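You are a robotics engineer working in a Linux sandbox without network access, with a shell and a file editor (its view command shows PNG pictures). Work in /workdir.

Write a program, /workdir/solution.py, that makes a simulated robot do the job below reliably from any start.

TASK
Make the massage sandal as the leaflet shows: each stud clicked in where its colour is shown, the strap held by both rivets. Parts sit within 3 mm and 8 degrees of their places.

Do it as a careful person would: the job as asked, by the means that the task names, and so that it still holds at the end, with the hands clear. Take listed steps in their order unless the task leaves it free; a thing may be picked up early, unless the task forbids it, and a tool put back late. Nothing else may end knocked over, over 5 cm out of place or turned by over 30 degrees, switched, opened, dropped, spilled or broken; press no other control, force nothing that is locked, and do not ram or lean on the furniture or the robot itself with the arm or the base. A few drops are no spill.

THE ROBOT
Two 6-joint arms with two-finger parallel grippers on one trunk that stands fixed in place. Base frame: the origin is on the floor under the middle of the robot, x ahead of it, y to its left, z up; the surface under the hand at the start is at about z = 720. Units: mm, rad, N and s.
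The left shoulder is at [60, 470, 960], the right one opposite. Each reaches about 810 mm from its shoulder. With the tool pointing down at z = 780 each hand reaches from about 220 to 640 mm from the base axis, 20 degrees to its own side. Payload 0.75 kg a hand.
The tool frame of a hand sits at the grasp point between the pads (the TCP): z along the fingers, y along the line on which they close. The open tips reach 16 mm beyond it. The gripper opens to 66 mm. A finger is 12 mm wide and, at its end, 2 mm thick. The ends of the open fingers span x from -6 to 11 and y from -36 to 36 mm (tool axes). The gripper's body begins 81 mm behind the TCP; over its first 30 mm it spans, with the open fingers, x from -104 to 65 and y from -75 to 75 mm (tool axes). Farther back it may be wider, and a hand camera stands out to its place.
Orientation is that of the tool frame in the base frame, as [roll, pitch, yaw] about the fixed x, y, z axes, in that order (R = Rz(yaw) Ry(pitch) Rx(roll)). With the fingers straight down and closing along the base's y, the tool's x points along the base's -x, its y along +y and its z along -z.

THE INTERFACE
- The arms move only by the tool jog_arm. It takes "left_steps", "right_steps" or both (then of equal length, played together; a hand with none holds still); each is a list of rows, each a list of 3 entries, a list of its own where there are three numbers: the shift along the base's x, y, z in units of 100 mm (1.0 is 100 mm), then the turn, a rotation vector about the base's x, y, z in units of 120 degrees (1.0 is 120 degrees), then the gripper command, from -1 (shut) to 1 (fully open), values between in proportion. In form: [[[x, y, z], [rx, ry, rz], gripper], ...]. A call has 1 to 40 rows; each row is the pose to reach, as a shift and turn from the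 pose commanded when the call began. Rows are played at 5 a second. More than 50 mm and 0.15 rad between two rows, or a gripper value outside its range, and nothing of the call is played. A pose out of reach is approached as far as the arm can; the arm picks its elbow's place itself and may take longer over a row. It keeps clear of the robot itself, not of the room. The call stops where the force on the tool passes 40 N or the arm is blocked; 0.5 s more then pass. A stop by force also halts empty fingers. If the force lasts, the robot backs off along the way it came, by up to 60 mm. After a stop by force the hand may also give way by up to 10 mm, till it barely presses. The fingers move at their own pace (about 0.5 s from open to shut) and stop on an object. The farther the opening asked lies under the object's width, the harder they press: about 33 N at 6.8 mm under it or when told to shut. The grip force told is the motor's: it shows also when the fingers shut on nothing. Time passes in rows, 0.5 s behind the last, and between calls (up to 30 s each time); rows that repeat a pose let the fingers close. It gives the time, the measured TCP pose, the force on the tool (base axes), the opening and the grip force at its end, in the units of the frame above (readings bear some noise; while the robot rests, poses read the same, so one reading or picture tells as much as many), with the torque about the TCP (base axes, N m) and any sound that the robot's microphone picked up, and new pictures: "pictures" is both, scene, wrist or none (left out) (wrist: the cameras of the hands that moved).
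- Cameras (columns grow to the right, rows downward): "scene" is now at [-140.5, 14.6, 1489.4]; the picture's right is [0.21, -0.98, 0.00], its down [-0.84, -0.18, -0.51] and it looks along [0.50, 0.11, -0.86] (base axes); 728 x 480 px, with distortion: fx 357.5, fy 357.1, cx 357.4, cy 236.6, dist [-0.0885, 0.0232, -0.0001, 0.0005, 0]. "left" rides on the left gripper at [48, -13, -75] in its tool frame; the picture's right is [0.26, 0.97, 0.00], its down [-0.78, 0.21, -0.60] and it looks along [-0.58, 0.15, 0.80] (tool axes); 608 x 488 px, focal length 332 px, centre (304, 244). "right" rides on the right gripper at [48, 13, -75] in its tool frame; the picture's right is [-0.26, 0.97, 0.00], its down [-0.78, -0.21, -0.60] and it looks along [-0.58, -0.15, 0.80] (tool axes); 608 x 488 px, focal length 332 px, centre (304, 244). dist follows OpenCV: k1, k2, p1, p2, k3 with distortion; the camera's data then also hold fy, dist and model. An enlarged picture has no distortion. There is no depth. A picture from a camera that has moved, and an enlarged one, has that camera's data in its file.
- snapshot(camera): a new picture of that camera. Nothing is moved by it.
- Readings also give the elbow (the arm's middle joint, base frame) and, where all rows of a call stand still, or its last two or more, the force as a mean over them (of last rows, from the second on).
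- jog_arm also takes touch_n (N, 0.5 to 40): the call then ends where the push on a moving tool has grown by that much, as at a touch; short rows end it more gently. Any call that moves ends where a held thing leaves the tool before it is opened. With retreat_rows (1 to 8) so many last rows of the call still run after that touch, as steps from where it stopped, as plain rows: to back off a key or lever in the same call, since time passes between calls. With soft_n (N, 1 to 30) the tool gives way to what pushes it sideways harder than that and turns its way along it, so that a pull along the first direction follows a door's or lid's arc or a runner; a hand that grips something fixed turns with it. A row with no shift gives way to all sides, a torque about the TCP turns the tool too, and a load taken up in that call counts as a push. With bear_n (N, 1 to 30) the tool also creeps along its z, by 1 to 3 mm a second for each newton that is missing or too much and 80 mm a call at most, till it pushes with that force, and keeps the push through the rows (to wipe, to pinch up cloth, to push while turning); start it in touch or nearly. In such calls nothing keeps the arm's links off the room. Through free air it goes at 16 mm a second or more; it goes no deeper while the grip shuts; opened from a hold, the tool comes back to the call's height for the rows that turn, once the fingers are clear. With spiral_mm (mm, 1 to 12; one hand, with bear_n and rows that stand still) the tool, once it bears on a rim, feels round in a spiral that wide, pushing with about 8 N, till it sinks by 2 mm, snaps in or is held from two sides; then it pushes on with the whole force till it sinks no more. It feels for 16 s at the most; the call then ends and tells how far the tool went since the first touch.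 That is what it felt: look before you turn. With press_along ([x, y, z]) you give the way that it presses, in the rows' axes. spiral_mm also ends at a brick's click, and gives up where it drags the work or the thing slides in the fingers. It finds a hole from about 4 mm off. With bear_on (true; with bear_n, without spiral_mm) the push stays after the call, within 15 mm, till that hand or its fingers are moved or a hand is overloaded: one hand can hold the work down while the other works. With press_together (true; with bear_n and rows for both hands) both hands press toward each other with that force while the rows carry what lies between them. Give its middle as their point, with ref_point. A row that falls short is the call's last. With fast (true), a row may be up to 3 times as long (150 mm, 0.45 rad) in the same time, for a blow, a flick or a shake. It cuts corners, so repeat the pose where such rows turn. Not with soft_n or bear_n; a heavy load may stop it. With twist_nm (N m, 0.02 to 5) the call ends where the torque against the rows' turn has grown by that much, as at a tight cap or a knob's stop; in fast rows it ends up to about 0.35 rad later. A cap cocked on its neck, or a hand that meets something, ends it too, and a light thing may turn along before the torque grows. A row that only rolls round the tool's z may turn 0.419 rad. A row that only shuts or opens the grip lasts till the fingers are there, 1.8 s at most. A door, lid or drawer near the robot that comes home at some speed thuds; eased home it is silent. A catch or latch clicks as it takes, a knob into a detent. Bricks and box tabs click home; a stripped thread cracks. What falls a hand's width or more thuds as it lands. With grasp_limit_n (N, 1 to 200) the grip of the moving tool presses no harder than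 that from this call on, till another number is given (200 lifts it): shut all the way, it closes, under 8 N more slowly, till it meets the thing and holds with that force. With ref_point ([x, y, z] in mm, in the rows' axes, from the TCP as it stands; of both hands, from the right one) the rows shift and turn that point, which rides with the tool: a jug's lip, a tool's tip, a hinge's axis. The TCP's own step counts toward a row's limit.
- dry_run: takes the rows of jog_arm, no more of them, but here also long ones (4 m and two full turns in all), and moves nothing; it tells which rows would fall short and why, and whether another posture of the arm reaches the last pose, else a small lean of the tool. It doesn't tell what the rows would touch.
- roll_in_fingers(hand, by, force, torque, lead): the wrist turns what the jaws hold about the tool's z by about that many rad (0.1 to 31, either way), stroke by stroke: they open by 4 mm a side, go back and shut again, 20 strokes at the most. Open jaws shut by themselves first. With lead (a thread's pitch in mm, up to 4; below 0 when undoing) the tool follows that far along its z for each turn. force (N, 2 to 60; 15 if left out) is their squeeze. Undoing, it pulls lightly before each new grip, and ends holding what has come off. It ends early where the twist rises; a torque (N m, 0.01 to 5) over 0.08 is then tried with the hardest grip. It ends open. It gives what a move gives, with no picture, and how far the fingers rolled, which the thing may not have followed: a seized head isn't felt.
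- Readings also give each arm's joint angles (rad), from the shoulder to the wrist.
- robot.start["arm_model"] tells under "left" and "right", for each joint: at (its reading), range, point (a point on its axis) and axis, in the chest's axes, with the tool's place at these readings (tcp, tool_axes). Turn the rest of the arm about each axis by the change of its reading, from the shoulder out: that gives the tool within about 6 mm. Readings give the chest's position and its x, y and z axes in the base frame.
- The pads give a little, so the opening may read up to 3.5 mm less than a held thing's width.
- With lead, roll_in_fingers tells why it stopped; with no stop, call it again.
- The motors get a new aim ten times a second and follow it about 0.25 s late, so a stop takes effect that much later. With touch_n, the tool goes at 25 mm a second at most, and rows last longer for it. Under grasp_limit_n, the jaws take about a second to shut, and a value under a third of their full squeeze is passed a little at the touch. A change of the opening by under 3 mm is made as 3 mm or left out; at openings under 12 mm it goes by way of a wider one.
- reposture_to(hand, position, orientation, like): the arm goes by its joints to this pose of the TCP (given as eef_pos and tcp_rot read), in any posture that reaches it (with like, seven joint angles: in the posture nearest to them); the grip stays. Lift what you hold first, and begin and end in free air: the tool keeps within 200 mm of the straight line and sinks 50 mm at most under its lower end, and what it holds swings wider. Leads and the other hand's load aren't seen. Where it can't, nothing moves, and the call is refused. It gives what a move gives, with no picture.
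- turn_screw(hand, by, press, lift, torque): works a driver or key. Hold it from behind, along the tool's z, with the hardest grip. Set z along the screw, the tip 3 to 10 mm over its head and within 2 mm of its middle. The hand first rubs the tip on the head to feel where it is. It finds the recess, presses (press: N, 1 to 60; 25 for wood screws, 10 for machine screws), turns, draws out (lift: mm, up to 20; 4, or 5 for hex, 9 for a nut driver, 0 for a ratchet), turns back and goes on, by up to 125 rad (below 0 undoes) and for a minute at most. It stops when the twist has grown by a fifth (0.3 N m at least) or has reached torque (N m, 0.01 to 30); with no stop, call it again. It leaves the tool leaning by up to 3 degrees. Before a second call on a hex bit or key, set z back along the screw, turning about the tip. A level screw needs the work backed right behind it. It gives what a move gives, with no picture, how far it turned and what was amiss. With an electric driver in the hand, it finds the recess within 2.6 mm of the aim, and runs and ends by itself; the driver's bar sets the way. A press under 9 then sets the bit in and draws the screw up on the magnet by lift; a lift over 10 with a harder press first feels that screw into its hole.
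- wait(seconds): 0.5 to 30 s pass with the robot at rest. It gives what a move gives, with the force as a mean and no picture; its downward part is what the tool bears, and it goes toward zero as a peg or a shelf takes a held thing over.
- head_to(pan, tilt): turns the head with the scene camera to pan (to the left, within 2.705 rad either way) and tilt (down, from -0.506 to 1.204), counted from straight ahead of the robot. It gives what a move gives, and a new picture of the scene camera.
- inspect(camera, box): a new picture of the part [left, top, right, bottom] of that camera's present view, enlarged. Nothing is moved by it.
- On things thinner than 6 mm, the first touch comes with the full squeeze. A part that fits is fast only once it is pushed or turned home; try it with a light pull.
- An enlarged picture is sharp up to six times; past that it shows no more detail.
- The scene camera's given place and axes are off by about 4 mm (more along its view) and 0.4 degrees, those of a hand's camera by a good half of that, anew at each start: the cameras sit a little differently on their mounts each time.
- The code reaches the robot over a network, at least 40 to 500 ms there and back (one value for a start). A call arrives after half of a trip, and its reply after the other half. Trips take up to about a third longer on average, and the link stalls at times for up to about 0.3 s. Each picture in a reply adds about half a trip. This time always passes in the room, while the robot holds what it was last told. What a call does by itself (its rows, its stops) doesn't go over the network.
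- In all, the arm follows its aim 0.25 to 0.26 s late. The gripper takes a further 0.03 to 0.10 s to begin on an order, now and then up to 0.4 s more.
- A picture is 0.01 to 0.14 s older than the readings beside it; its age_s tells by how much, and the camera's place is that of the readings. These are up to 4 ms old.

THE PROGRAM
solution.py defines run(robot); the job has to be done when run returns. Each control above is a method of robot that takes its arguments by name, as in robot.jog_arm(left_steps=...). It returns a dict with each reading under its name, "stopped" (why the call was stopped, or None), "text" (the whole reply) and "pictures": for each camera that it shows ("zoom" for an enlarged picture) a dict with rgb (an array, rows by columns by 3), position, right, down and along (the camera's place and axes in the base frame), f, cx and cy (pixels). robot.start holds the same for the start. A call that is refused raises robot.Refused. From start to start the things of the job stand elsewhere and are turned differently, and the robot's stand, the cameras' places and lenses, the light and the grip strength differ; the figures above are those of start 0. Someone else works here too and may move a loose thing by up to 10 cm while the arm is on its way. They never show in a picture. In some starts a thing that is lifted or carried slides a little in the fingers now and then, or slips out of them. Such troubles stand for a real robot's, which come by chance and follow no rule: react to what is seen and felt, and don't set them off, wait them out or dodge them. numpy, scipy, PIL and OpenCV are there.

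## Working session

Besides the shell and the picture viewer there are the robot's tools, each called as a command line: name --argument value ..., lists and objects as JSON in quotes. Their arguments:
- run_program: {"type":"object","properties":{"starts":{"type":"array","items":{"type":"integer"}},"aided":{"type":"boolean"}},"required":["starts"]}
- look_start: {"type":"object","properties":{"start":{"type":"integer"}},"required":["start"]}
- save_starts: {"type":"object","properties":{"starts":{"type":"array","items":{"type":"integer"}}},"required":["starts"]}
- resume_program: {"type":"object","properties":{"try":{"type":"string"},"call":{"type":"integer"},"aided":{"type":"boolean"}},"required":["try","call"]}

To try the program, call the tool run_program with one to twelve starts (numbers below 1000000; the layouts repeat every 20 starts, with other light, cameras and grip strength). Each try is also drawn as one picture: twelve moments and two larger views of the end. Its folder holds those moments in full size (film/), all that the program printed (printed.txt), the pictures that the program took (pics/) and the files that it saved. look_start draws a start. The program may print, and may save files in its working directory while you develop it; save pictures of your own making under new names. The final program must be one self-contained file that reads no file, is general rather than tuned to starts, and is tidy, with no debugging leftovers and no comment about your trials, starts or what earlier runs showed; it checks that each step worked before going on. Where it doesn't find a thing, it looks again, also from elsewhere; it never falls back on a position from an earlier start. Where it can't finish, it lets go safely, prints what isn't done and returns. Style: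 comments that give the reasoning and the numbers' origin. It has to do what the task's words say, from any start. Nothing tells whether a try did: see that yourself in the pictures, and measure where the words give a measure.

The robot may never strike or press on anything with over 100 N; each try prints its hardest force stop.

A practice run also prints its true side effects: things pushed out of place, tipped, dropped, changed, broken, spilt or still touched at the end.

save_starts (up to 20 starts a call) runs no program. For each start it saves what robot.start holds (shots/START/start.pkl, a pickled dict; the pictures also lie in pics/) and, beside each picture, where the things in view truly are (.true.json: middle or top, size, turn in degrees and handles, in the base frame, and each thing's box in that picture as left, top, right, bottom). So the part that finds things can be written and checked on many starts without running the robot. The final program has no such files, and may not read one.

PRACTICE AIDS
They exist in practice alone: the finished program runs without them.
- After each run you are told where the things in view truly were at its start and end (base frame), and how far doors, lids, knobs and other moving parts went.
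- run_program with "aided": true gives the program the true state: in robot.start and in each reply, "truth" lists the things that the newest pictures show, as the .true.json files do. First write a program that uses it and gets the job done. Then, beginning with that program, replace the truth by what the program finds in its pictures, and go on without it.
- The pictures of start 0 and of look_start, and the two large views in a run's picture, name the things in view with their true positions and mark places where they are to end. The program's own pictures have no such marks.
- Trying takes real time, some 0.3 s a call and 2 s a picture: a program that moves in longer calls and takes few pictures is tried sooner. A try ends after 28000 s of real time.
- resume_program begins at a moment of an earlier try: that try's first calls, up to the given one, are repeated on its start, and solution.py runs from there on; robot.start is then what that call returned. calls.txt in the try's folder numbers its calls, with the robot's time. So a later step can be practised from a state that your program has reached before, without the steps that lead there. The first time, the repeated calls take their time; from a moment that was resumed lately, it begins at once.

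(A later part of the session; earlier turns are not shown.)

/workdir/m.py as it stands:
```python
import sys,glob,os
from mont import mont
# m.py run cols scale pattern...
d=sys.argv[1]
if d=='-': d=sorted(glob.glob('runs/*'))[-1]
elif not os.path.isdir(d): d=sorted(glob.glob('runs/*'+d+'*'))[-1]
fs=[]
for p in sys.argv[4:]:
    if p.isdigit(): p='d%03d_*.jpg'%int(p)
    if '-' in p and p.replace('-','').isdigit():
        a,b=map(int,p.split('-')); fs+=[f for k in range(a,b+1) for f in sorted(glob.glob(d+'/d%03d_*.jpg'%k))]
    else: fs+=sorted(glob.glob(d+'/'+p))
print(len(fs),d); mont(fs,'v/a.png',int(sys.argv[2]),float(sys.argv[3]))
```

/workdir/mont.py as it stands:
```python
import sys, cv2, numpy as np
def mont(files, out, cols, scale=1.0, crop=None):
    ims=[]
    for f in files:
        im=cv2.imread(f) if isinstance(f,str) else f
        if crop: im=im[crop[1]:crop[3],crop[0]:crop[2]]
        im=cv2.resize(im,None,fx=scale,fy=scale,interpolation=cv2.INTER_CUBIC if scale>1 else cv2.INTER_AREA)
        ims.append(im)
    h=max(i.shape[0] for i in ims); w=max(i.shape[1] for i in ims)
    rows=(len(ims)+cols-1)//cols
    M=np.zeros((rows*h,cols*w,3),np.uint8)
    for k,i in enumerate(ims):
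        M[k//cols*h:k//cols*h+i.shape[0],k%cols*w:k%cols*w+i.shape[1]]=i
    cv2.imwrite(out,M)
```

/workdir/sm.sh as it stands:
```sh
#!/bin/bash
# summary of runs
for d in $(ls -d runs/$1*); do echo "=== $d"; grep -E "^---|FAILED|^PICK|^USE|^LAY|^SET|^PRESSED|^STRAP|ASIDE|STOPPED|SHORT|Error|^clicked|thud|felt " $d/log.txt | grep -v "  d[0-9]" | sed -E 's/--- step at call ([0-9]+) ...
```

```bash
cd /workdir && cat src/e_plan.py
```

```text
# ---------------------------------------------------------------- planning
HOVER = 45.0


class Ground:
    """What the hand must keep clear of: the chart of heights, grown sideways by margins."""

    MARGINS = (0, 2, 4, 8, 16)

    def __init__(self, heights, doubt):
        self.doubt, self.random = doubt, np.random.default_rng(doubt)
        self.charts = np.array([cv2.dilate(heights, cv2.getStructuringElement(cv2.MORPH_ELLIPSE, (m + 1, m + 1)))
                                for m in self.MARGINS])

    def gap(self, points, margin=4):
        return points[..., 2] - self.charts[(margin, *Chart.index(points))]

    def tightness(self, arm, position, axes, opening):
        """0 if the hand has room to spare, 2 if it is tight, 6 if it may graze, else infinite.

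        The tips may all but touch. Farther up, allowance is made for a hand that truly is
        2 or 3 mm lower and turned by 2 or 3 degrees."""
        points, far = hand_points(arm.side, round(opening))
        points, margin = position + points @ axes.T, (far > 20).astype(int) + (far > 60)
        for more, needed, tightness in ((0, 0.04 * far - 1, np.inf), (1, np.minimum(0.2 * far - 1.5, 2 + 0.035 * far), 6),
                                        (2, np.minimum(0.3 * far - 2, 3 + 0.055 * far), 2)):
            if np.any(self.gap(points, margin + more) < needed):
                return tightness
        return 0

    def cost(self, arm, position, axes, opening, tightest=2, force=5):
        """How awkward it is to come down to this pose, and to bear down there with this force."""
        slack = arm.slack(position, axes)
        if slack > 0:
            slack = min(slack, arm.slack(position + approach(axes) * HOVER, axes))
        if slack > 0 and position[0] < 400:
            # To bear down, the soft shoulder's aim has to lead by about 0.004 rad a newton.
            slack *= not arm.meets_plinth(arm.joints_for(position, axes) + np.eye(6)[1] * 0.004 * force, 12)
        tightness = self.tightness(arm, position, axes, opening) if slack > 0 else np.inf
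        if tightness > tightest:
            return np.inf
        # After failures chance has a say, so that the same way is not tried again and again.
        return 5 * max(0, 1 - slack / 0.35) ** 2 + tightness + min(self.doubt, 3) * self.random.random()

    def hover(self, arm, position, axes, opening):
        """A place over this pose where the hand is safe before its camera has told where it truly is."""
        position = position + approach(axes) * HOVER
        return position + UP * max(0, 14 - self.gap(position + hand_points(arm.side, round(opening))[0] @ axes.T).min())


def approach(axes):
    """The way to a place from which the hand comes down, for each mm of height.

    From straight above, the camera of a leaning hand would have the goal at its picture's edge."""
    way = UP - axes[:, 2]
    return way / way[2]


def hold_angle(axes, axis):
    """The angle from the fingers to the stem, above 0 toward the camera's side."""
    return np.arctan2(axes[:, 0] @ axis, axes[:, 2] @ axis)


def hold_point(angle):
    """Where in the tool frame the head's underside should be at this hold angle."""
    axis = np.array([np.sin(angle), 0, np.cos(angle)])
    if abs(angle) > 1.0:        # only to lay it down anew: the head's middle 3.5 mm within the pads
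        return TIP - UP * 3.5 + axis * Shape.wall / 2
    # The pads cover the head's side, but end 2.8 mm short of its underside, so that
    # they are clear of the sole when the stud is home.
    share = np.clip(angle / 0.87, -1, 1)
    return TIP + [TIP_HALF * share, 0, 0] + axis * (2.8 + TIP_HALF * (1 - abs(share)) * abs(axis[0]))


def held_to_set_in(arm):
    """Whether the hand holds its part by the head, with the stem free and about ahead."""
    return arm.load[1][2, 2] > 0.45 and abs(arm.load[1][1, 2]) < 0.12 and arm.width > 2 * PIN + 2


# How to grip a part: the tool's axes, the part's origin in the tool frame, the width
# between the pads when they hold it, and their opening before that.
Grasp = collections.namedtuple('Grasp', 'cost arm axes point width opening', defaults=(None,) * 5)


def cheapest(options, nothing=Grasp(np.inf)):
    """The option whose first entry, its cost, is least."""
    return min(options, key=lambda option: option[0], default=nothing)


def strap_hold(side, tilt):
    """The strap's pose in the tool frame, with the jaws on the two edges of the arch's top."""
    axes = ry(np.arctan(SLOPE)) @ lean(side * np.pi / 2, tilt)
    return (3, 0, 6) - axes.T @ arch(np.mean(BAND), np.array([np.pi / 2]), 2)[0], axes.T


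def tool_for(pose, load):
    """The tool's pose at which a thing that is held like load has this pose."""
    axes = pose[1] @ load[1].T
    return pose[0] - axes @ load[0], axes


# Nearly upright, the hand's camera sees most of both seams and the studs before and behind the strap.
STRAP_HOLDS = [(4 * abs(tilt - 0.12), strap_hold(side, tilt)) for side in (1, -1) for tilt in (-0.3, -0.1, 0.1, 0.3, 0.5)]
AZIMUTHS = np.radians(np.arange(0, 360, 15))
# The hand's body touches the table beyond about -42 and 54 degrees. A stud that lies
# flat is thus picked at one end of this range and set in at the other.
TILTS = np.radians([-40, -30, -20, -10, 0, 10, 20, 30, 40, 50])
HOLD_RANGE = np.radians([-44, 56])


class Planner:
    """Chooses arms, grasps, holes and places by trying all and adding up their awkwardness."""

    def __init__(self, world, arms, without, doubt):
        self.world, self.arms = world, arms
        self.ground = Ground(world.heights(without), doubt)
        self.known = {}

    def feasible(self, part, grasps, tightest=2):
        """Those of these grasps that an arm can reach, each with its whole cost."""
        for grasp, arm in itertools.product(grasps, self.arms):
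            if norm((part.centre - arm.shoulder)[:2]) < 760:
                cost = self.ground.cost(arm, part.centre - grasp.axes @ grasp.point, grasp.axes, grasp.opening,
                                        tightest=tightest)
                if cost < np.inf:
                    yield grasp._replace(cost=grasp.cost + cost, arm=arm)

    def grasps(self, part, tilts=TILTS):
        """All ways to grip a part across its head with level jaws."""
        azimuths = AZIMUTHS if abs(part.axis[2]) > 0.95 else azimuth_of(part.axis) + np.array([0, np.pi])
        width = 2 * part.shape.radius
        return self.feasible(part, (
            Grasp(0.3 * abs(tilt), None, axes, hold_point(hold_angle(axes, part.axis)), width, width + 13)
            for azimuth, tilt in itertools.product(azimuths, tilts) for axes in [lean(azimuth, tilt)]))

    def cramped_grasps(self, part):
        """Ways to grip a part that lies close to something: by head or stem with the jaws
        rolled about it, askew, or from end to end. They open less, and serve only to lay it elsewhere."""
        shape, axis = part.shape, part.axis
        azimuths = AZIMUTHS if abs(axis[2]) > 0.95 else azimuth_of(axis) + np.array([0, np.pi])
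        holds = [(1 + 4 * abs(roll), turn(axis * roll) @ heading(azimuth + np.pi / 2), along, width)
                 for azimuth in azimuths for roll in (0, 0.2, -0.2, 0.4, -0.4)[:1 if abs(axis[2]) > 0.95 else 5]
                 for along, width in ((-shape.wall / 2, 2 * shape.radius), (0.75 * shape.stem, 2 * PIN))]
        if abs(axis[2]) < 0.5:
            holds += [(2, side * axis, (shape.stem - shape.height) / 2, shape.stem + shape.height) for side in (1, -1)]
            holds += [(1 + 2 * abs(skew), heading(azimuth + np.pi / 2 + skew), -shape.wall / 2,
                       2 * shape.radius * np.cos(skew) + shape.wall * abs(np.sin(skew)))
                      for azimuth in azimuths for skew in (0.3, -0.3, 0.6, -0.6)]
        found = []
        for (cost, jaws, along, width), tilt, (depth, play) in itertools.product(holds, TILTS, ((3, 10), (2, 6))):
            axes = lean(azimuth_of(jaws) - np.pi / 2, tilt)
            axes = turn_onto(axes[:, 1], jaws) @ axes
            # The fingers widen by 20 degrees; on the stem they must lean away from the head by as much.
            if along < 0.5 * shape.stem or abs(hold_angle(axes, axis)) > 1.88:
                found.append(Grasp(cost + 0.3 * abs(tilt) + (10 - play) / 2, None, axes,
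                                   TIP - UP * depth - axes.T @ axis * along, width, width + play))
        return self.feasible(part, found, 6)

    def setting(self, arm, kind, angle):
        """The best way to set in a stud that is held at this angle: cost, hole and azimuth."""
        key = arm.name, kind, round(angle, 2)
            world, best = self.world, (np.inf, None, None)
            for k in world.open_holes(kind) if HOLD_RANGE[0] < angle < HOLD_RANGE[1] else ():
                seat = world.on_sole(world.seat(k))
                own, other = (norm((seat - arm.shoulder * (1, s, 1))[:2]) for s in (1, -1))
                # Far holes come first, while no stud stands before them; each arm keeps to
                # its end; and past 15 degrees the camera sees the stem under the head.
                extra = (0.01 * (world.sole[0][0] + 120 - seat[0]) + 0.003 * (own - other + 400)
                         + 2 * max(0, 0.3 - angle) + 3 * max(0, angle - 0.7))
                if within(world.on_board(rectangle(*np.outer(BOARD_HALF, (-1, 1)))), seat) < 0:
                    extra += 6      # pressing here would tip the sole over the board's edge
                for azimuth in AZIMUTHS:
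                    axes = lean(azimuth, angle)
                    cost = self.ground.cost(arm, seat - axes @ hold_point(angle), axes,
                                            2 * SHAPES[kind].radius + 7, force=35)
                    best = cheapest([best, (cost + extra, k, azimuth)])
            self.known[key] = best

    def direct(self, part, tilts=TILTS):
        """The best grasp after which the part can be set in at once."""
        return cheapest(g._replace(cost=g.cost + self.setting(g.arm, part.kind, hold_angle(g.axes, part.axis))[0])
                        for g in self.grasps(part, tilts))

    def places(self, kind):
        """Free places on the board and ways to lie there that allow a direct grasp, best first."""
            found = []
            for local in box(np.arange(-100, 101, 25), np.arange(-275, 276, 25), (BOARD,)):
                spot = self.world.on_board(local)
                if self.ground.gap(spot + CIRCLE * 10).min() < -1:
                    continue
                for azimuth in AZIMUTHS[::2]:
                    part = Part(kind, spot, -UP, BOARD).rest(heading(azimuth), BOARD)
                    cost = self.direct(part, TILTS[[0, -1]]).cost
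                    if cost < np.inf:
                        # It may roll, so it should lie well inside the board's edges.
                        found.append((cost + max(0, 70 - (BOARD_HALF - np.abs(local[:2])).min()) / 30, part))
            self.known[kind] = sorted(found, key=lambda f: f[0])
        return self.known[kind]

    def laying(self, arm, kind, point, axis, opening, start):
        """The best way to lay down a part that is held so: cost and the tool's pose."""
        leans = []
        for tilt in TILTS:
            along = lean(0, tilt) @ axis
            # Let go from 30 degrees it still falls onto its side, more surely if its stem is the lower end.
            if -0.55 < along[2] < 0.5:
                leans.append((max(-4 * along[2], 8 * along[2]) + 0.3 * abs(tilt), tilt, along))
        best = (np.inf, None, None)
        for extra, tilt, along in sorted(leans, key=lambda option: option[0])[:2]:
            height = BOARD + SHAPES[kind].rest_height(along)
            for later, part in self.places(kind):
                if later + extra > best[0]:
                    break
                axes = lean(azimuth_of(part.axis) - azimuth_of(along), tilt)
                position = np.r_[part.centre[:2], height] - axes @ point
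                cost = later + extra + 0.004 * norm(part.centre - start)
                best = cheapest([best, (cost + self.ground.cost(arm, position + UP * 2, axes, opening), position, axes)])
        return best

    def relay(self, part):
        """The best grasp after which the part can be laid down better."""
        best = Grasp(np.inf)
        for grasps in (self.grasps, self.cramped_grasps):
            tried = set()
            for g in sorted(grasps(part), key=lambda g: g.cost):
                axis = g.axes.T @ part.axis
                key = g.arm, g.width, *np.round(axis, 1)
                if key not in tried and g.cost < best.cost:
                    tried.add(key)
                    cost = self.laying(g.arm, part.kind, g.point, axis, g.opening, part.centre)[0]
                    best = cheapest([best, g._replace(cost=g.cost + cost)])
            if best.cost < 9 and not self.ground.doubt:
                break
        return best

    def strap_cost(self, arm, pose, load):
        return self.ground.cost(arm, *tool_for(pose, load), FULL_OPENING, force=20)

    def strap_aside(self, arm, load):
        """The best place to set the strap down out of the way, and take it from later: cost and pose."""
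        world, best = self.world, (np.inf, None)
        if 'aside' not in self.known:
            # The table beside the board's ends is bare. It ends 35 mm before the board does.
            spots = world.on_board(box((-90, -40, 10, 60), (-500, -450, -400, 400, 450, 500), (TABLE,)))
            if world.studs_in():     # on the board it can pass from arm to arm
                spots = np.r_[spots, world.on_board(box(range(-85, 90, 34), range(-135, 140, 30), (BOARD,)))]
            things = np.array([part.middle for part in world.parts] + [world.sole[0]])
            self.known['aside'] = [
                (6 * np.exp(-norm(things - spot) / 90).sum(), (spot - rz(yaw) @ (24, 0, -PEG), rz(yaw)))
                for spot in spots if self.ground.gap(spot + CIRCLE * 45).min() > -1 for yaw in AZIMUTHS[::2]]
        for crowding, pose in self.known['aside']:
            cost = crowding + 0.003 * norm(pose[0] - world.sole[0])
            if cost < best[0]:
                cost += self.strap_cost(arm, pose, load)
            if cost < best[0] and world.studs_in():
                cost += self.strap_grasp(pose, False)[0]
            best = cheapest([best, (cost, pose)])
        return best

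    def strap_grasp(self, pose, aside):
        """The best hold on the strap, to set it aside or on the sole: cost, arm and load."""
        best = (np.inf, None, None)
        for arm, (extra, load) in itertools.product(self.arms, STRAP_HOLDS):
            cost = extra + self.strap_cost(arm, pose, load)
            if cost < best[0]:
                cost += self.strap_aside(arm, load)[0] if aside else self.strap_cost(arm, self.world.sole, load)
            best = cheapest([best, (cost, arm, load)])
        return best

    def pressing(self, top):
        """The best way to press on a dome with shut fingers: cost, arm, point of the tool and its axes."""
        found = []
        for arm, azimuth, tilt in itertools.product(self.arms, AZIMUTHS, TILTS[2:]):
            axes, point = lean(azimuth, tilt), TIP + (TIP_HALF * np.clip(tilt / 0.3, -1, 1), 0, 0)
            found.append((self.ground.cost(arm, top - axes @ point, axes, 0, force=45) + 4 * abs(tilt), arm, point, axes))
        return cheapest(found)

    def viewpoint(self, point, distance, arms):
        """An arm and a pose whose camera looks nearly straight down on a point ahead of the fingers."""
        found = []
        for arm, azimuth, tilt in itertools.product(arms, AZIMUTHS[::2], np.radians([-30, -15, 0, 15, 30])):
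            axes = lean(azimuth, tilt)
            position = point - axes[:, 2] * distance
            sight = point - position - axes @ arm.lens.origin
            cost = (self.ground.cost(arm, position, axes, 40) + 3 * angle_between(sight, -UP)
                    + 0.2 * np.abs(arm.joints_for(position, axes) - arm.joints())[3:].max()
                    + 0.004 * norm(point - arm.shoulder))
            found.append((cost, arm, position, axes))
        return cheapest(found)

    def lookout(self, arm, position, axes):
        """A place near this one from which the hand's camera sees enough marks of the sole."""
        marks, found = self.world.on_sole(self.world.marks()[0][:, :3]), []
        covers = [Hull(arm.lens, finger_hull(side, arm.width)) for side in (1, -1)]
        for shift in np.r_[np.zeros((1, 3)), CIRCLE[::4] * 30, CIRCLE[::3] * 60]:
            place = self.ground.hover(arm, position + shift, axes, arm.width)
            pixels = arm.lens.project((marks - place) @ axes)
            seen = arm.lens.inside(pixels, 35) & np.all([cover.outside(pixels) > 30 for cover in covers], 0)
            if not shift.any() or arm.slack(place, axes) > 0 and not arm.meets_plinth(arm.joints_for(place, axes), 15):
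                found.append((norm(shift) / 70 - min(seen.sum(), 4), place))
        return cheapest(found)[1]

    def route(self, arm, goal):
        """Joint angles up to the goal. Where the hand would come near things, the shoulder lifts it."""
        start = arm.joints()
        points = hand_points(arm.side, round(max(arm.opening, arm.read('grip_width'))))[0]
        points = np.concatenate([points] + [piece.at(*arm.load)[::3] for piece in pieces_of(arm.kind)])
        path = np.linspace(start, goal, int(np.abs((goal - start) * (20, 16, 12, 8, 8, 5)).max()) + 2)
        lifts = np.zeros(len(path))
        for k, q in enumerate(path):
            while lifts[k] < 0.8:
                position, axes = arm.forward(q - np.eye(6)[1] * lifts[k])
                if self.ground.gap(position - arm.offset + points @ axes.T).min() > (13 if k in (0, len(path) - 1) else 25):
                    break
                lifts[k] += 0.02
        numbers = np.arange(len(path))
        path[:, 1] -= (lifts - 0.025 * np.maximum(np.abs(numbers - numbers[:, None]) - 1, 0)).max(1)
        return [*path, goal]


# The sole slides, and a stud spins in its hole. Pulled by a stud, the sole follows like a
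# trailer; how readily it turns depends on the radius of gyration of its support (mm).
GYRATION = (60.0, 95.0)


def sole_cost(world, arms, places, yaws):
    """How badly the sole would lie at each of these poses."""
    holes = places[:, None] + np.exp(1j * yaws)[:, None] * (HOLES[:, 0] + 1j * HOLES[:, 1])
    near, far = np.sort([np.abs(holes - complex(*arm.shoulder[:2])) for arm in arms], 0)
    local = (holes - complex(*world.board[0][:2])) * np.exp(-1j * azimuth_of(world.board[1][:, 0]))
    # A part needs about 38 mm to the sole, here taken as 190 mm between two half circles, to be gripped.
    parts = (np.array([complex(*part.middle[:2]) for part in world.parts]) - places[:, None]) * np.exp(-1j * yaws)[:, None]
    crowding = (np.maximum(48 + 38 - np.abs(parts - np.clip(parts.real, -100, 90)), 0) ** 2).sum(1) / 15 ** 2
    # Pointing down, a hand reaches 585 mm from its shoulder; tilted, it reaches about 700.
    return (crowding + (np.maximum(near - 530, 0) ** 2).mean(1) / 30 ** 2
            + np.maximum(near.max(1) - 585, 0) ** 2 / 25 ** 2 + (np.maximum(far - 620, 0) ** 2).mean(1) / 70 ** 2
            + (np.maximum(np.abs(local.real) - BOARD_HALF[0] + 15, 0) ** 2).max(1) / 12 ** 2)


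def plan_tow(world, arms, k, grasp, heights, guess=None):
    """Three pulls on the stud in hole k that bring the sole to a better pose: gain and pulls.

    Random pulls are played through with the trailer's law; the best breed the next round."""
    random = np.random.default_rng(k)
    blocked = cv2.distanceTransform((heights > BOARD + 3).astype(np.uint8), cv2.DIST_L2, 3)
    free = cv2.distanceTransform((heights <= BOARD + 3).astype(np.uint8), cv2.DIST_L2, 3)
    trouble = np.maximum(14 - (free - blocked) * Chart.cell, 0) ** 2 / 100
    lever = complex(*HOLES[k, :2])
    edge = np.r_[SOLE_EDGE, (SOLE_EDGE + np.roll(SOLE_EDGE, 1, 0)) / 2] @ [1, 1j, 0] - lever
    wrist = -grasp.axes @ (grasp.point + UP * HAND) - grasp.arm.shoulder
    hull = (HAND_HULL - grasp.point) @ grasp.axes.T
    nearest = PLINTH_FRONT + 20 - hull[hull[:, 2] + SOLE < PLINTH_TOP + 20, 0].min()

    def outcome(pulls, gyration):
        pin = np.full(len(pulls), complex(*world.on_sole(HOLES[k])[:2]))
        yaw, worst = np.full(len(pulls), azimuth_of(world.sole[1][:, 0])), 0
        for step in np.repeat(pulls.T / 4, 4, 0):
            yaw = yaw + (np.conj(lever * np.exp(1j * yaw)) * step).imag / (gyration ** 2 + abs(lever) ** 2)
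            pin = pin + step
            rim = pin[:, None] + edge * np.exp(1j * yaw)[:, None]
            reach = np.hypot(np.abs(pin + complex(*wrist[:2])), SOLE + wrist[2])
            worst = np.maximum(worst, trouble[Chart.index(np.dstack([rim.real, rim.imag]))].max(1)
                               + np.maximum(np.maximum(reach - 590, nearest - pin.real), 0) ** 2 / 20)
        return sole_cost(world, arms, pin - lever * np.exp(1j * yaw), yaw) + 2 * worst + 0.003 * np.abs(pulls).sum(1)

    best = np.zeros((1, 3), complex) if guess is None else np.array([guess, np.zeros(3)])
    for scatter, count in ((70, 900), (30, 400), (14, 300), (6, 200)):
        noise = random.normal(0, scatter, (count, 3, 2)) @ [1, 1j]
        pulls = np.r_[best, best[random.integers(len(best), size=count)] + noise * (random.random((count, 3)) < 0.7)]
        costs = np.mean([outcome(pulls, gyration) for gyration in GYRATION], 0)
        best = pulls[np.argsort(costs)[:12]]
    return outcome(np.zeros((1, 3), complex), GYRATION[0])[0] - costs.min(), best[0]
```

```bash
cd /workdir && ./sm.sh 026 130 | cut -c1-420; ls runs/026_start25 runs/026_start26 | grep nosole; grep -h HEARD runs/026*/log.txt | sort | uniq -c
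```

```text
=== runs/026_start1
@5 | PICK right blue [423.4, -208.1, 745.0] [-0.0, -0.0, -1.0] tool [-0.09, 0.33, -0.94] angle 20.0 width 13.0 26.0 | USE blue 19.62 1.82 9 0.0 | SET blue 9 True 8.93 ([477.0, -114.0, 755.0], 163.0, 0)
@79
@108 | PICK STRAP right 1.28 [-0.19, 0.3, -0.94] | STRAP [[-0.41, -0.05, 0.28], [-0.27, -0.12, 0.48], [-0.52, -0.37, 2.59], [-0.39, -0.43, 2.79]] ([405.0, -34.0, 780.0], -116.0, 0)  | FAILED the strap does not sit flat on the sole
@182 | TypeError: can't multiply sequence by non-int of type 'numpy.bool' | clicked {9} | 
=== runs/026_start22
@5 | PICK left yellow [464.3, 221.6, 745.0] [-0.0, -0.0, -1.0] tool [0.3, 0.17, -0.94] angle 20.0 width 16 29 | USE yellow 15.06 1.87 1 5.5 | SET yellow 1 True 10.65 ([489.0, 89.0, 756.0], -174.0, 0)
@86
@114 | PICK STRAP right 0.08 [-0.2, 0.1, -0.98] | STRAP [[-0.67, 0.01, -0.39], [-0.44, 0.03, -0.39], [-0.55, -0.5, 2.75], [-0.32, -0.48, 2.75]] ([444.0, -57.0, 780.0], -84.0, 0) ([ | FAILED the strap does not sit flat on the sole
@155 | TypeError: can't multiply sequence by non-int of type 'numpy.bool' | clicked {1} | 
=== runs/026_start23
@5 | PICK right blue [425.4, -422.4, 745.0] [-0.0, -0.0, -1.0] tool [-0.09, 0.33, -0.94] angle 20.0 width 13.0 26.0 | USE blue 19.57 1.5 5 1.31 |     STOPPED stopped in row 5 (right hand): it sank and bears again, or is held from two sides; the commanded pose is now the measu |   [felt 8.3 [ 1.1 -0.1]] 125.8 [541.8, -227.8, 775.2] F [-2.7, -1.6, 7.2] w 11.5 stopped in row 5 (right hand): it sank and bears  | SET blue
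@81
@105 | PICK STRAP right 0.08 [-0.2, 0.1, -0.98] | STRAP [[0.45, -0.28, 0.93], [0.46, -0.27, 1.24], [0.47, -0.31, 0.24], [0.48, -0.3, 0.55]] ([471.0, -212.0, 780.0], -59.0, 0) ([461
@147 | TypeError: can't multiply sequence by non-int of type 'numpy.bool' | clicked {5} | 
=== runs/026_start25
@5 | PICK right blue [474.2, -321.7, 745.0] [-0.0, -0.0, -1.0] tool [0.0, 0.34, -0.94] angle 20.0 width 13.0 26.0 | USE blue 19.66 1.72 2 0.26 | SET blue 2 True 10.03 ([587.0, -213.0, 755.0], -158.0, 1)
@72
@101 | PICK STRAP right 0.39 [-0.2, 0.1, -0.98] | FAILED the strap is not where it was
@112 | PICK STRAP right 2.86 [-0.17, 0.48, -0.86] | FAILED the sole is not where it was
@135 | FAILED the sole is not where it was
@148 | FAILED the sole is not where it was | clicked {2} | 
=== runs/026_start26
@5 | PICK left red [480.7, 123.9, 739.0] [-0.0, -0.0, -1.0] tool [0.48, 0.13, -0.87] angle 30.0 width 20 33 | USE red 27.53 3.43 0 5.76 |     STOPPED stopped in row 5 (left hand): it sank and bears again, or is held from two sides; the commanded pose is now the measur |   [felt 8.3 [-3.6  3. ]] 104.7 [510.0, 39.1, 775.1] F [0.4, -0.2, 2.8] w 18.5 stopped in row 5 (left hand): it sank and bears agai | SET red 0 True 1
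@73 | FAILED the holes of the sole are not in sight
@94 | FAILED the holes of the sole are not in sight
@129 | FAILED the holes of the sole are not in sight
@151
@187 | PICK STRAP right 0.09 [-0.2, 0.1, -0.98] | STRAP [[-0.25, 0.93, 0.84], [-0.17, 0.86, 1.16], [-0.42, 0.74, 0.27], [-0.34, 0.66, 0.59]] ([416.0, -137.0, 780.0], 48.0, 0) ([399
@229 | TypeError: can't multiply sequence by non-int of type 'numpy.bool' | clicked {0} | 
d048_nosole.jpg
d055_nosole.jpg
d060_nosole.jpg
d037_nosole.jpg
d047_nosole.jpg
d055_nosole.jpg
      5     HEARD ['heard: snap']
```

```bash
cd /workdir && python3 m.py 026_start26 3 0.7 'd*nosole*' && cp v/a.png v/b.png && python3 m.py 026_start25 3 0.7 'd*nosole*'; sed -n '/step at call 73/,/step at call 151/p' runs/026_start26/log.txt | cut -c1-200 | grep -v miss | head -90
```

```text
3 runs/026_start26
3 runs/026_start25
--- step at call 73 t 115.9 cpu 6.34
board 8 [465.8, -41.7, 0.0] 0.08
sole 16 16 [585.2, -48.8, 754.7] [0.1, -0.5, -48.9] ([579.0, -53.0, 742.0], -49.0, 0)
   strap fits [(0.54, -19), (0.1, 162), (0.1, 162), (0.52, -17)]
    d30 strap 0.54
strap [343.2, -13.2, 763.4] [2.9, 2.8, -19.0] ([340.0, -20.0, 763.0], -20.0, 0)
    d31 tile
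    d32 tile
    d33 tile
parts [('re', 570, -256, 744), ('re', 583, 195, 744), ('bl', 369, 141, 739), ('bl', 475, -254, 750), ('bl', 475, 218, 750), ('ye', 475, -304, 750), ('ye', 350, 231, 739), ('ye', 554, -346, 739), ('ye'
sole cost [94.1]
tow? () [(85.3, 'left', 0), (89.3, 'right', 0)]
    arrived right [-4.5, -5.9, -25.3] [-1.56, 1.16, -0.09]
    d34 part
    part [-7.8, -4.1, 1.5] [-0.02, 0.04, -1.0] [110.0, 0.0] [110.0, 0.0]
    d35 part
    part [-0.19, 0.01, -0.01] [-0.01, 0.05, -1.0] [103.0, 3.0] [103.0, 2.0]
    d36 part
    part [0.37, -0.44, 0.24] [-0.01, 0.04, -1.0] [96.0, 10.0] [95.0, 0.0]
  [shut] 141.7 [511.1, 35.5, 773.4] F [-5.8, -8.7, 2.6] w 18.5  
  [pulled [ -68. -47.j -120.-198.j   12.  -7.j]] 144.8 [454.9, -3.2, 772.9] F [6.9, 7.1, -2.5] w 18.1  
sole 4 4 [558.9, -44.4, 754.9] [-0.3, -0.4, -22.1] ([552.0, -50.0, 742.0], -22.0, 0)
    d37 nosole
FAILED the holes of the sole are not in sight
--- step at call 94 t 147.8 cpu 8.86
board 8 [465.8, -41.7, 0.0] 0.08
sole 16 16 [559.0, -45.0, 754.5] [0.1, -0.6, -21.8] ([552.0, -50.0, 742.0], -22.0, 0)
   strap fits [(0.62, -19), (0.13, 164), (0.13, 164), (0.56, -17)]
    d38 strap 0.62
strap [343.3, -13.1, 763.4] [3.2, 2.7, -18.8] ([340.0, -20.0, 763.0], -20.0, 0)
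    d39 tile
    d40 tile
    d41 tile
parts [('re', 570, -256, 744), ('re', 583, 195, 744), ('bl', 369, 141, 739), ('bl', 475, -254, 750), ('bl', 475, 218, 750), ('ye', 475, -304, 750), ('ye', 350, 231, 739), ('ye', 554, -346, 739), ('ye'
sole cost [93.1]
tow? () [(86.6, 'left', 0), (89.4, 'right', 0)]
    arrived right [-7.2, -4.8, -19.9] [-1.01, 1.54, 0.06]
    d42 part
    part [-3.1, -0.7, 0.9] [-0.02, 0.03, -1.0] [113.0, 0.0] [113.0, 0.0]
    d43 part
    part [-0.34, -0.58, -0.02] [-0.02, 0.02, -1.0] [111.0, 0.0] [111.0, 0.0]
    d44 part
    part [0.08, -0.19, -0.25] [-0.02, 0.02, -1.0] [102.0, 0.0] [101.0, 0.0]
    d45 part
    part [-0.06, 0.03, 0.37] [-0.02, 0.01, -1.0] [102.0, 0.0] [101.0, 0.0]
    d46 part
    part [-0.11, 0.1, -0.05] [-0.02, 0.01, -1.0] [104.0, 0.0] [104.0, 0.0]
  [shut] 186.0 [456.4, -2.4, 774.2] F [-1.1, -0.8, 1.2] w 18.1  
  [pulled [ -5.  +1.j -16. -11.j -99.-210.j]] 187.4 [456.3, -2.5, 774.3] F [8.3, 7.1, -4.6] w 18.1  
sole 2 2 [560.2, -45.4, 754.6] [-0.1, -0.3, -22.7] ([553.0, -50.0, 742.0], -22.0, 0)
    d47 nosole
FAILED the holes of the sole are not in sight
--- step at call 129 t 190.1 cpu 11.59
board 8 [465.8, -41.7, 0.0] 0.08
sole 16 16 [558.8, -45.6, 754.5] [0.1, -0.6, -21.2] ([552.0, -50.0, 742.0], -21.0, 0)
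   strap fits [(0.53, -19), (0.08, 164), (0.08, 164), (0.52, -19)]
    d48 strap 0.53
strap [343.3, -13.2, 763.4] [3.0, 2.7, -18.9] ([340.0, -20.0, 763.0], -20.0, 0)
    d49 tile
    d50 tile
    d51 tile
parts [('re', 570, -256, 744), ('re', 583, 195, 744), ('bl', 369, 141, 739), ('bl', 475, -254, 750), ('bl', 475, 218, 750), ('ye', 475, -304, 750), ('ye', 350, 231, 739), ('ye', 554, -346, 739), ('ye'
sole cost [93.3]
tow? () [(84.2, 'left', 0), (89.5, 'right', 0)]
    arrived right [-9.6, -5.4, -20.2] [-1.73, 0.91, -0.57]
    d52 part
    part [-0.31, 1.01, -1.56] [0.02, 0.05, -1.0] [113.0, 0.0] [108.0, 0.0]
    d53 part
    part [-0.67, -0.17, 0.5] [-0.01, 0.03, -1.0] [111.0, 0.0] [111.0, 0.0]
    d54 part
    part [0.26, -0.5, 0.1] [-0.01, 0.03, -1.0] [103.0, 0.0] [101.0, 0.0]
  [shut] 217.1 [454.6, -3.2, 773.3] F [3.2, 3.4, 0.2] w 18.1  
  [pulled [-22.  -3.j -99.-217.j]] 218.5 [439.5, -7.7, 773.4] F [7.9, 7.5, 0.6] w 18.1  
sole 2 2 [546.2, -42.3, 754.8] [-0.3, -0.4, -18.6] ([539.0, -48.0, 742.0], -18.0, 0)
    d55 nosole
FAILED the holes of the sole are not in sight
--- step at call 151 t 221.4 cpu 14.08
```

View /workdir/v/b.png

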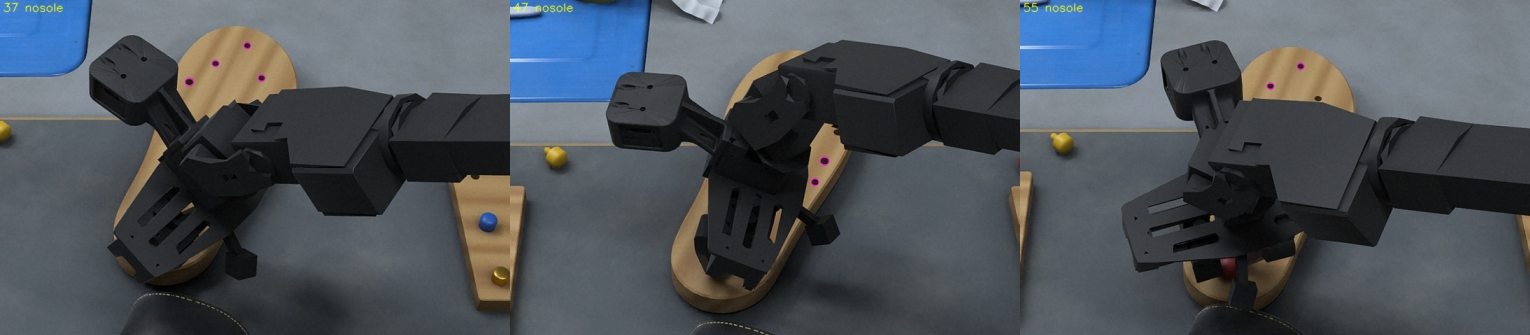

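View /workdir/v/a.png

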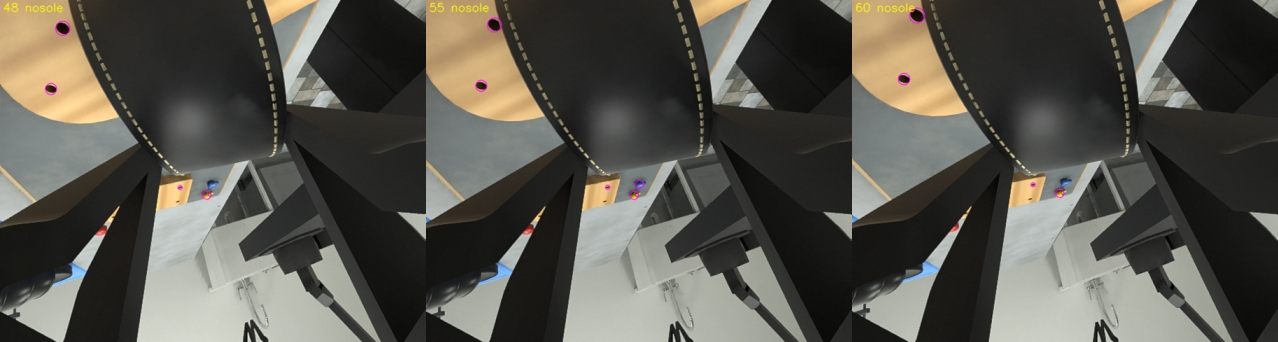

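```bash
cd /workdir && cat lib.py && sed -n 1,60p t_plan.py && grep -n "^def \|^class \|    def " src/b_vision.py
```

```text
import glob, json
from PIL import Image
exec(''.join(open(f).read() for f in sorted(glob.glob('/workdir/src/[a-m]_*.py'))))
import os
os.makedirs('/tmp/o',exist_ok=True)
exec(open('/workdir/src/z_dev.py').read().replace("'log.txt'","'/tmp/o/log.txt'").replace("'joints.txt'","'/tmp/o/joints.txt'").replace("'d%03d_","'/tmp/o/d%03d_"))
def mkview(rgb,f,centre,origin,axes):
    return View(dict(rgb=rgb,f=f,cx=centre[0]+.5,cy=centre[1]+.5,position=origin,right=axes[:,0],down=axes[:,1],along=axes[:,2]))
def loadpic(f):
    d=json.load(open(f.replace('.png','.json'))); d['rgb']=np.array(Image.open(f).convert('RGB')); return d
def load(f): return View(loadpic(f))
# offline: the plan alone, on true layouts
import sys
from lib import *
from lay import things
import lib
class R:
    class Refused(Exception): pass
class Sim(Job):
    def __init__(s, n, seed=0):
        r=R(); r.start=pickle.load(open('shots/%d/start.pkl'%n,'rb')); super().__init__(r); s.rng=np.random.default_rng(seed); s.ev=[]
        for a in s.arms: a.lens=View(r.start['pictures'][a.name],*a.reading())
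        w=s.world; T=things(n)
        g=lambda k:[t for t in T if k in t['name']]
        b=g('work board')[0]; w.board=np.r_[b['centre'][:2],0],rz(np.radians(b['yaw']+90))
        t=g('sandal sole')[0]; A=rz(np.radians(t['yaw'])); w.sole=np.r_[t['centre'][:2],SOLE]+A@[2,-2,0],A
        t=g('sandal strap')[0]; A=rz(np.radians(t['yaw'])); w.strap=np.array(t['centre'])-A@[22.2,0,26],A
        for t in g('massage stud')+g('brass rivet'):
            kind=[k for k in SHAPES if k in t['name']][0]; sh=SHAPES[kind]; tl=np.radians(t['tilt'])
            ax=heading(np.radians(t['yaw']-90)+np.pi*s.rng.integers(2))*np.sin(tl)-UP*np.cos(tl)
            if t['tilt']<3: ax=-UP
            c=np.array(t['centre'])+ax*(sh.height-(sh.height+sh.stem)/2)
            p=Part(kind,c-ax*sh.height*.45,-UP,BOARD); p.centre,p.axis=c,ax; w.parts.append(p)
    def look(s): pass
    def pick(s,part,g):
        arm=g.arm; s.world.parts.remove(part); arm.kind=part.kind; a=hold_angle(g.axes,part.axis); arm.load=g.point,g.axes.T@axes_along(part.axis); arm.width=g.width-1.5
        tag='' if g.opening-g.width>12 else '[%s r%d p%d]'%('stem' if g.width<6 else 'end' if abs(arm.load[1][1,2])>.9 else 'head',np.degrees(np.arcsin(g.axes[2,1])),g.opening-g.width)
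        s.ev.append('%s%s%+d%s'%(arm.name[0].upper(),part.kind[:2],round(np.degrees(a)),tag))
    def lay(s,arm,position,axes):
        ax=unit(axes@arm.load[1][:,2]*(1,1,0)); c=position+axes@arm.load[0]
        s.world.parts.append(Part(arm.kind,c-ax*SHAPES[arm.kind].height*.45,-UP,BOARD).rest(ax,BOARD)); arm.kind=None; s.ev[-1]+='>lay'
    def set_in(s,arm,k,az):
        a=hold_angle(np.eye(3),arm.load[1][:,2]); c=s.planner().ground.cost(arm,s.world.on_sole(s.world.seat(k))-lean(az,a)@hold_point(a),lean(az,a),2*SHAPES[arm.kind].radius+7)
        arm.kind=None; s.world.filled.add(k); s.world.clicked.add(k); s.ev[-1]+='>%d(%.0f)'%(k,c)
    def tow(s,k,grasp,pulls):
        w=s.world; lever=complex(*HOLES[k,:2]); pin=complex(*w.on_sole(HOLES[k])[:2]); yaw=azimuth_of(w.sole[1][:,0])
        for step in np.repeat(np.array(pulls)/10,10): yaw+=(np.conj(lever*np.exp(1j*yaw))*step).imag/(75**2+abs(lever)**2); pin+=step
        c=pin-lever*np.exp(1j*yaw); w.sole=np.array([c.real,c.imag,SOLE]),rz(yaw); s.ev.append('TOW(%d,%d,%d|%.0f)'%(c.real,c.imag,np.degrees(yaw),sole_cost(w,s.arms,np.array([c]),np.array([yaw]))[0]))
    def pick_strap(s,arm,load): arm.kind='strap'; arm.load=load; s.ev.append(arm.name[0].upper()+'strap')
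    def put_strap(s,arm,pose): arm.kind=None; s.world.strap=pose; s.ev[-1]+='>aside'
    def seat_strap(s,arm): arm.kind=None; s.world.strap=s.world.sole; s.world.strap_seated=True; s.ev[-1]+='>sole'
def go(n,seed=0):
    t=time.time(); s=Sim(n,seed); np_=len(s.world.parts); end='LIMIT'
    for _ in range(32):
        try:
            if s.step(): end='OK'; break
        except Failed as e: end='FAIL %s %s'%(e,[(p.kind,np.round(p.centre).tolist(),np.round(p.axis,1).tolist()) for p in s.world.parts]); break
    print(n,np_,' '.join(s.ev),end,'%.0fs'%(time.time()-t),flush=True); return s
if __name__=='__main__':
    for n in sys.argv[2:]: go(int(n),int(sys.argv[1]))
4:class View:
7:    def __init__(self, picture, position=np.zeros(3), axes=np.eye(3)):
17:    def depth(self, points):
20:    def project(self, points):
24:    def ray(self, pixel):
28:    def on_level(self, pixel, z):
32:    def scale(self, points):
36:    def inside(self, pixels, margin=0):
39:    def sample(self, pixels, image=None):
44:    def zoom_box(self, point, width):
50:    def mask(self, colour):
67:    def rims(self, colour, gap):
75:class Hull:
78:    def __init__(self, view, points):
85:    def outside(self, pixels):
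89:    def paint(self, image, corner=0, value=1):
93:def solve(residuals, start, spread, rounds=12):
113:def shifted(pose, pivot, x):
121:def outline(view, pieces, pose, hidden):
150:def nearest_edges(view, pixels, normals, reach, tints):
169:def trace(views, pieces, pose, pivot, spread, hidden=(), reaches=(1.5, 0.8, 0.4, 0.3)):
190:        def residuals(x):
205:class Blob:
208:    def __init__(self, view, rim, scale, hidden=()):
232:    def middle_of(self, patch):
236:    def drawn(self, shape, centre, axis):
242:    def overlap(self, shape, centre, axis):
247:    def misfit(self, shape, centre, axis):
252:    def align(self, shape, axis, depth, leeway):
261:    def fit(self, shape, centre, axis, shift, swing):
265:        def pose(x):
273:    def shading(self, shape, centre, axis):
290:    def identify(self, kind, axes, depth, leeway):
310:    def kind(self, colour):
316:    def on_wood(self):
323:def find_blobs(view, colour, scale, hidden=()):
329:def resting_axes():
340:def find_holes(view, widest):
366:def find_spots(view, widest, hidden=()):
379:def match_spots(view, spots, marks, pose, pivot, spread):
386:    def predict(x):
391:    def linear(x):
398:    def update(x, pairs):
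411:    def distances(k, covariance, y, jacobian):
432:def find_stitches(view, scale):
443:def match_stitches(view, pose, spread, hidden):
456:    def project(x, points=marks):
460:    def distances(x):
469:    def fit(x, reach, slide=None):
482:    def score(x):
```

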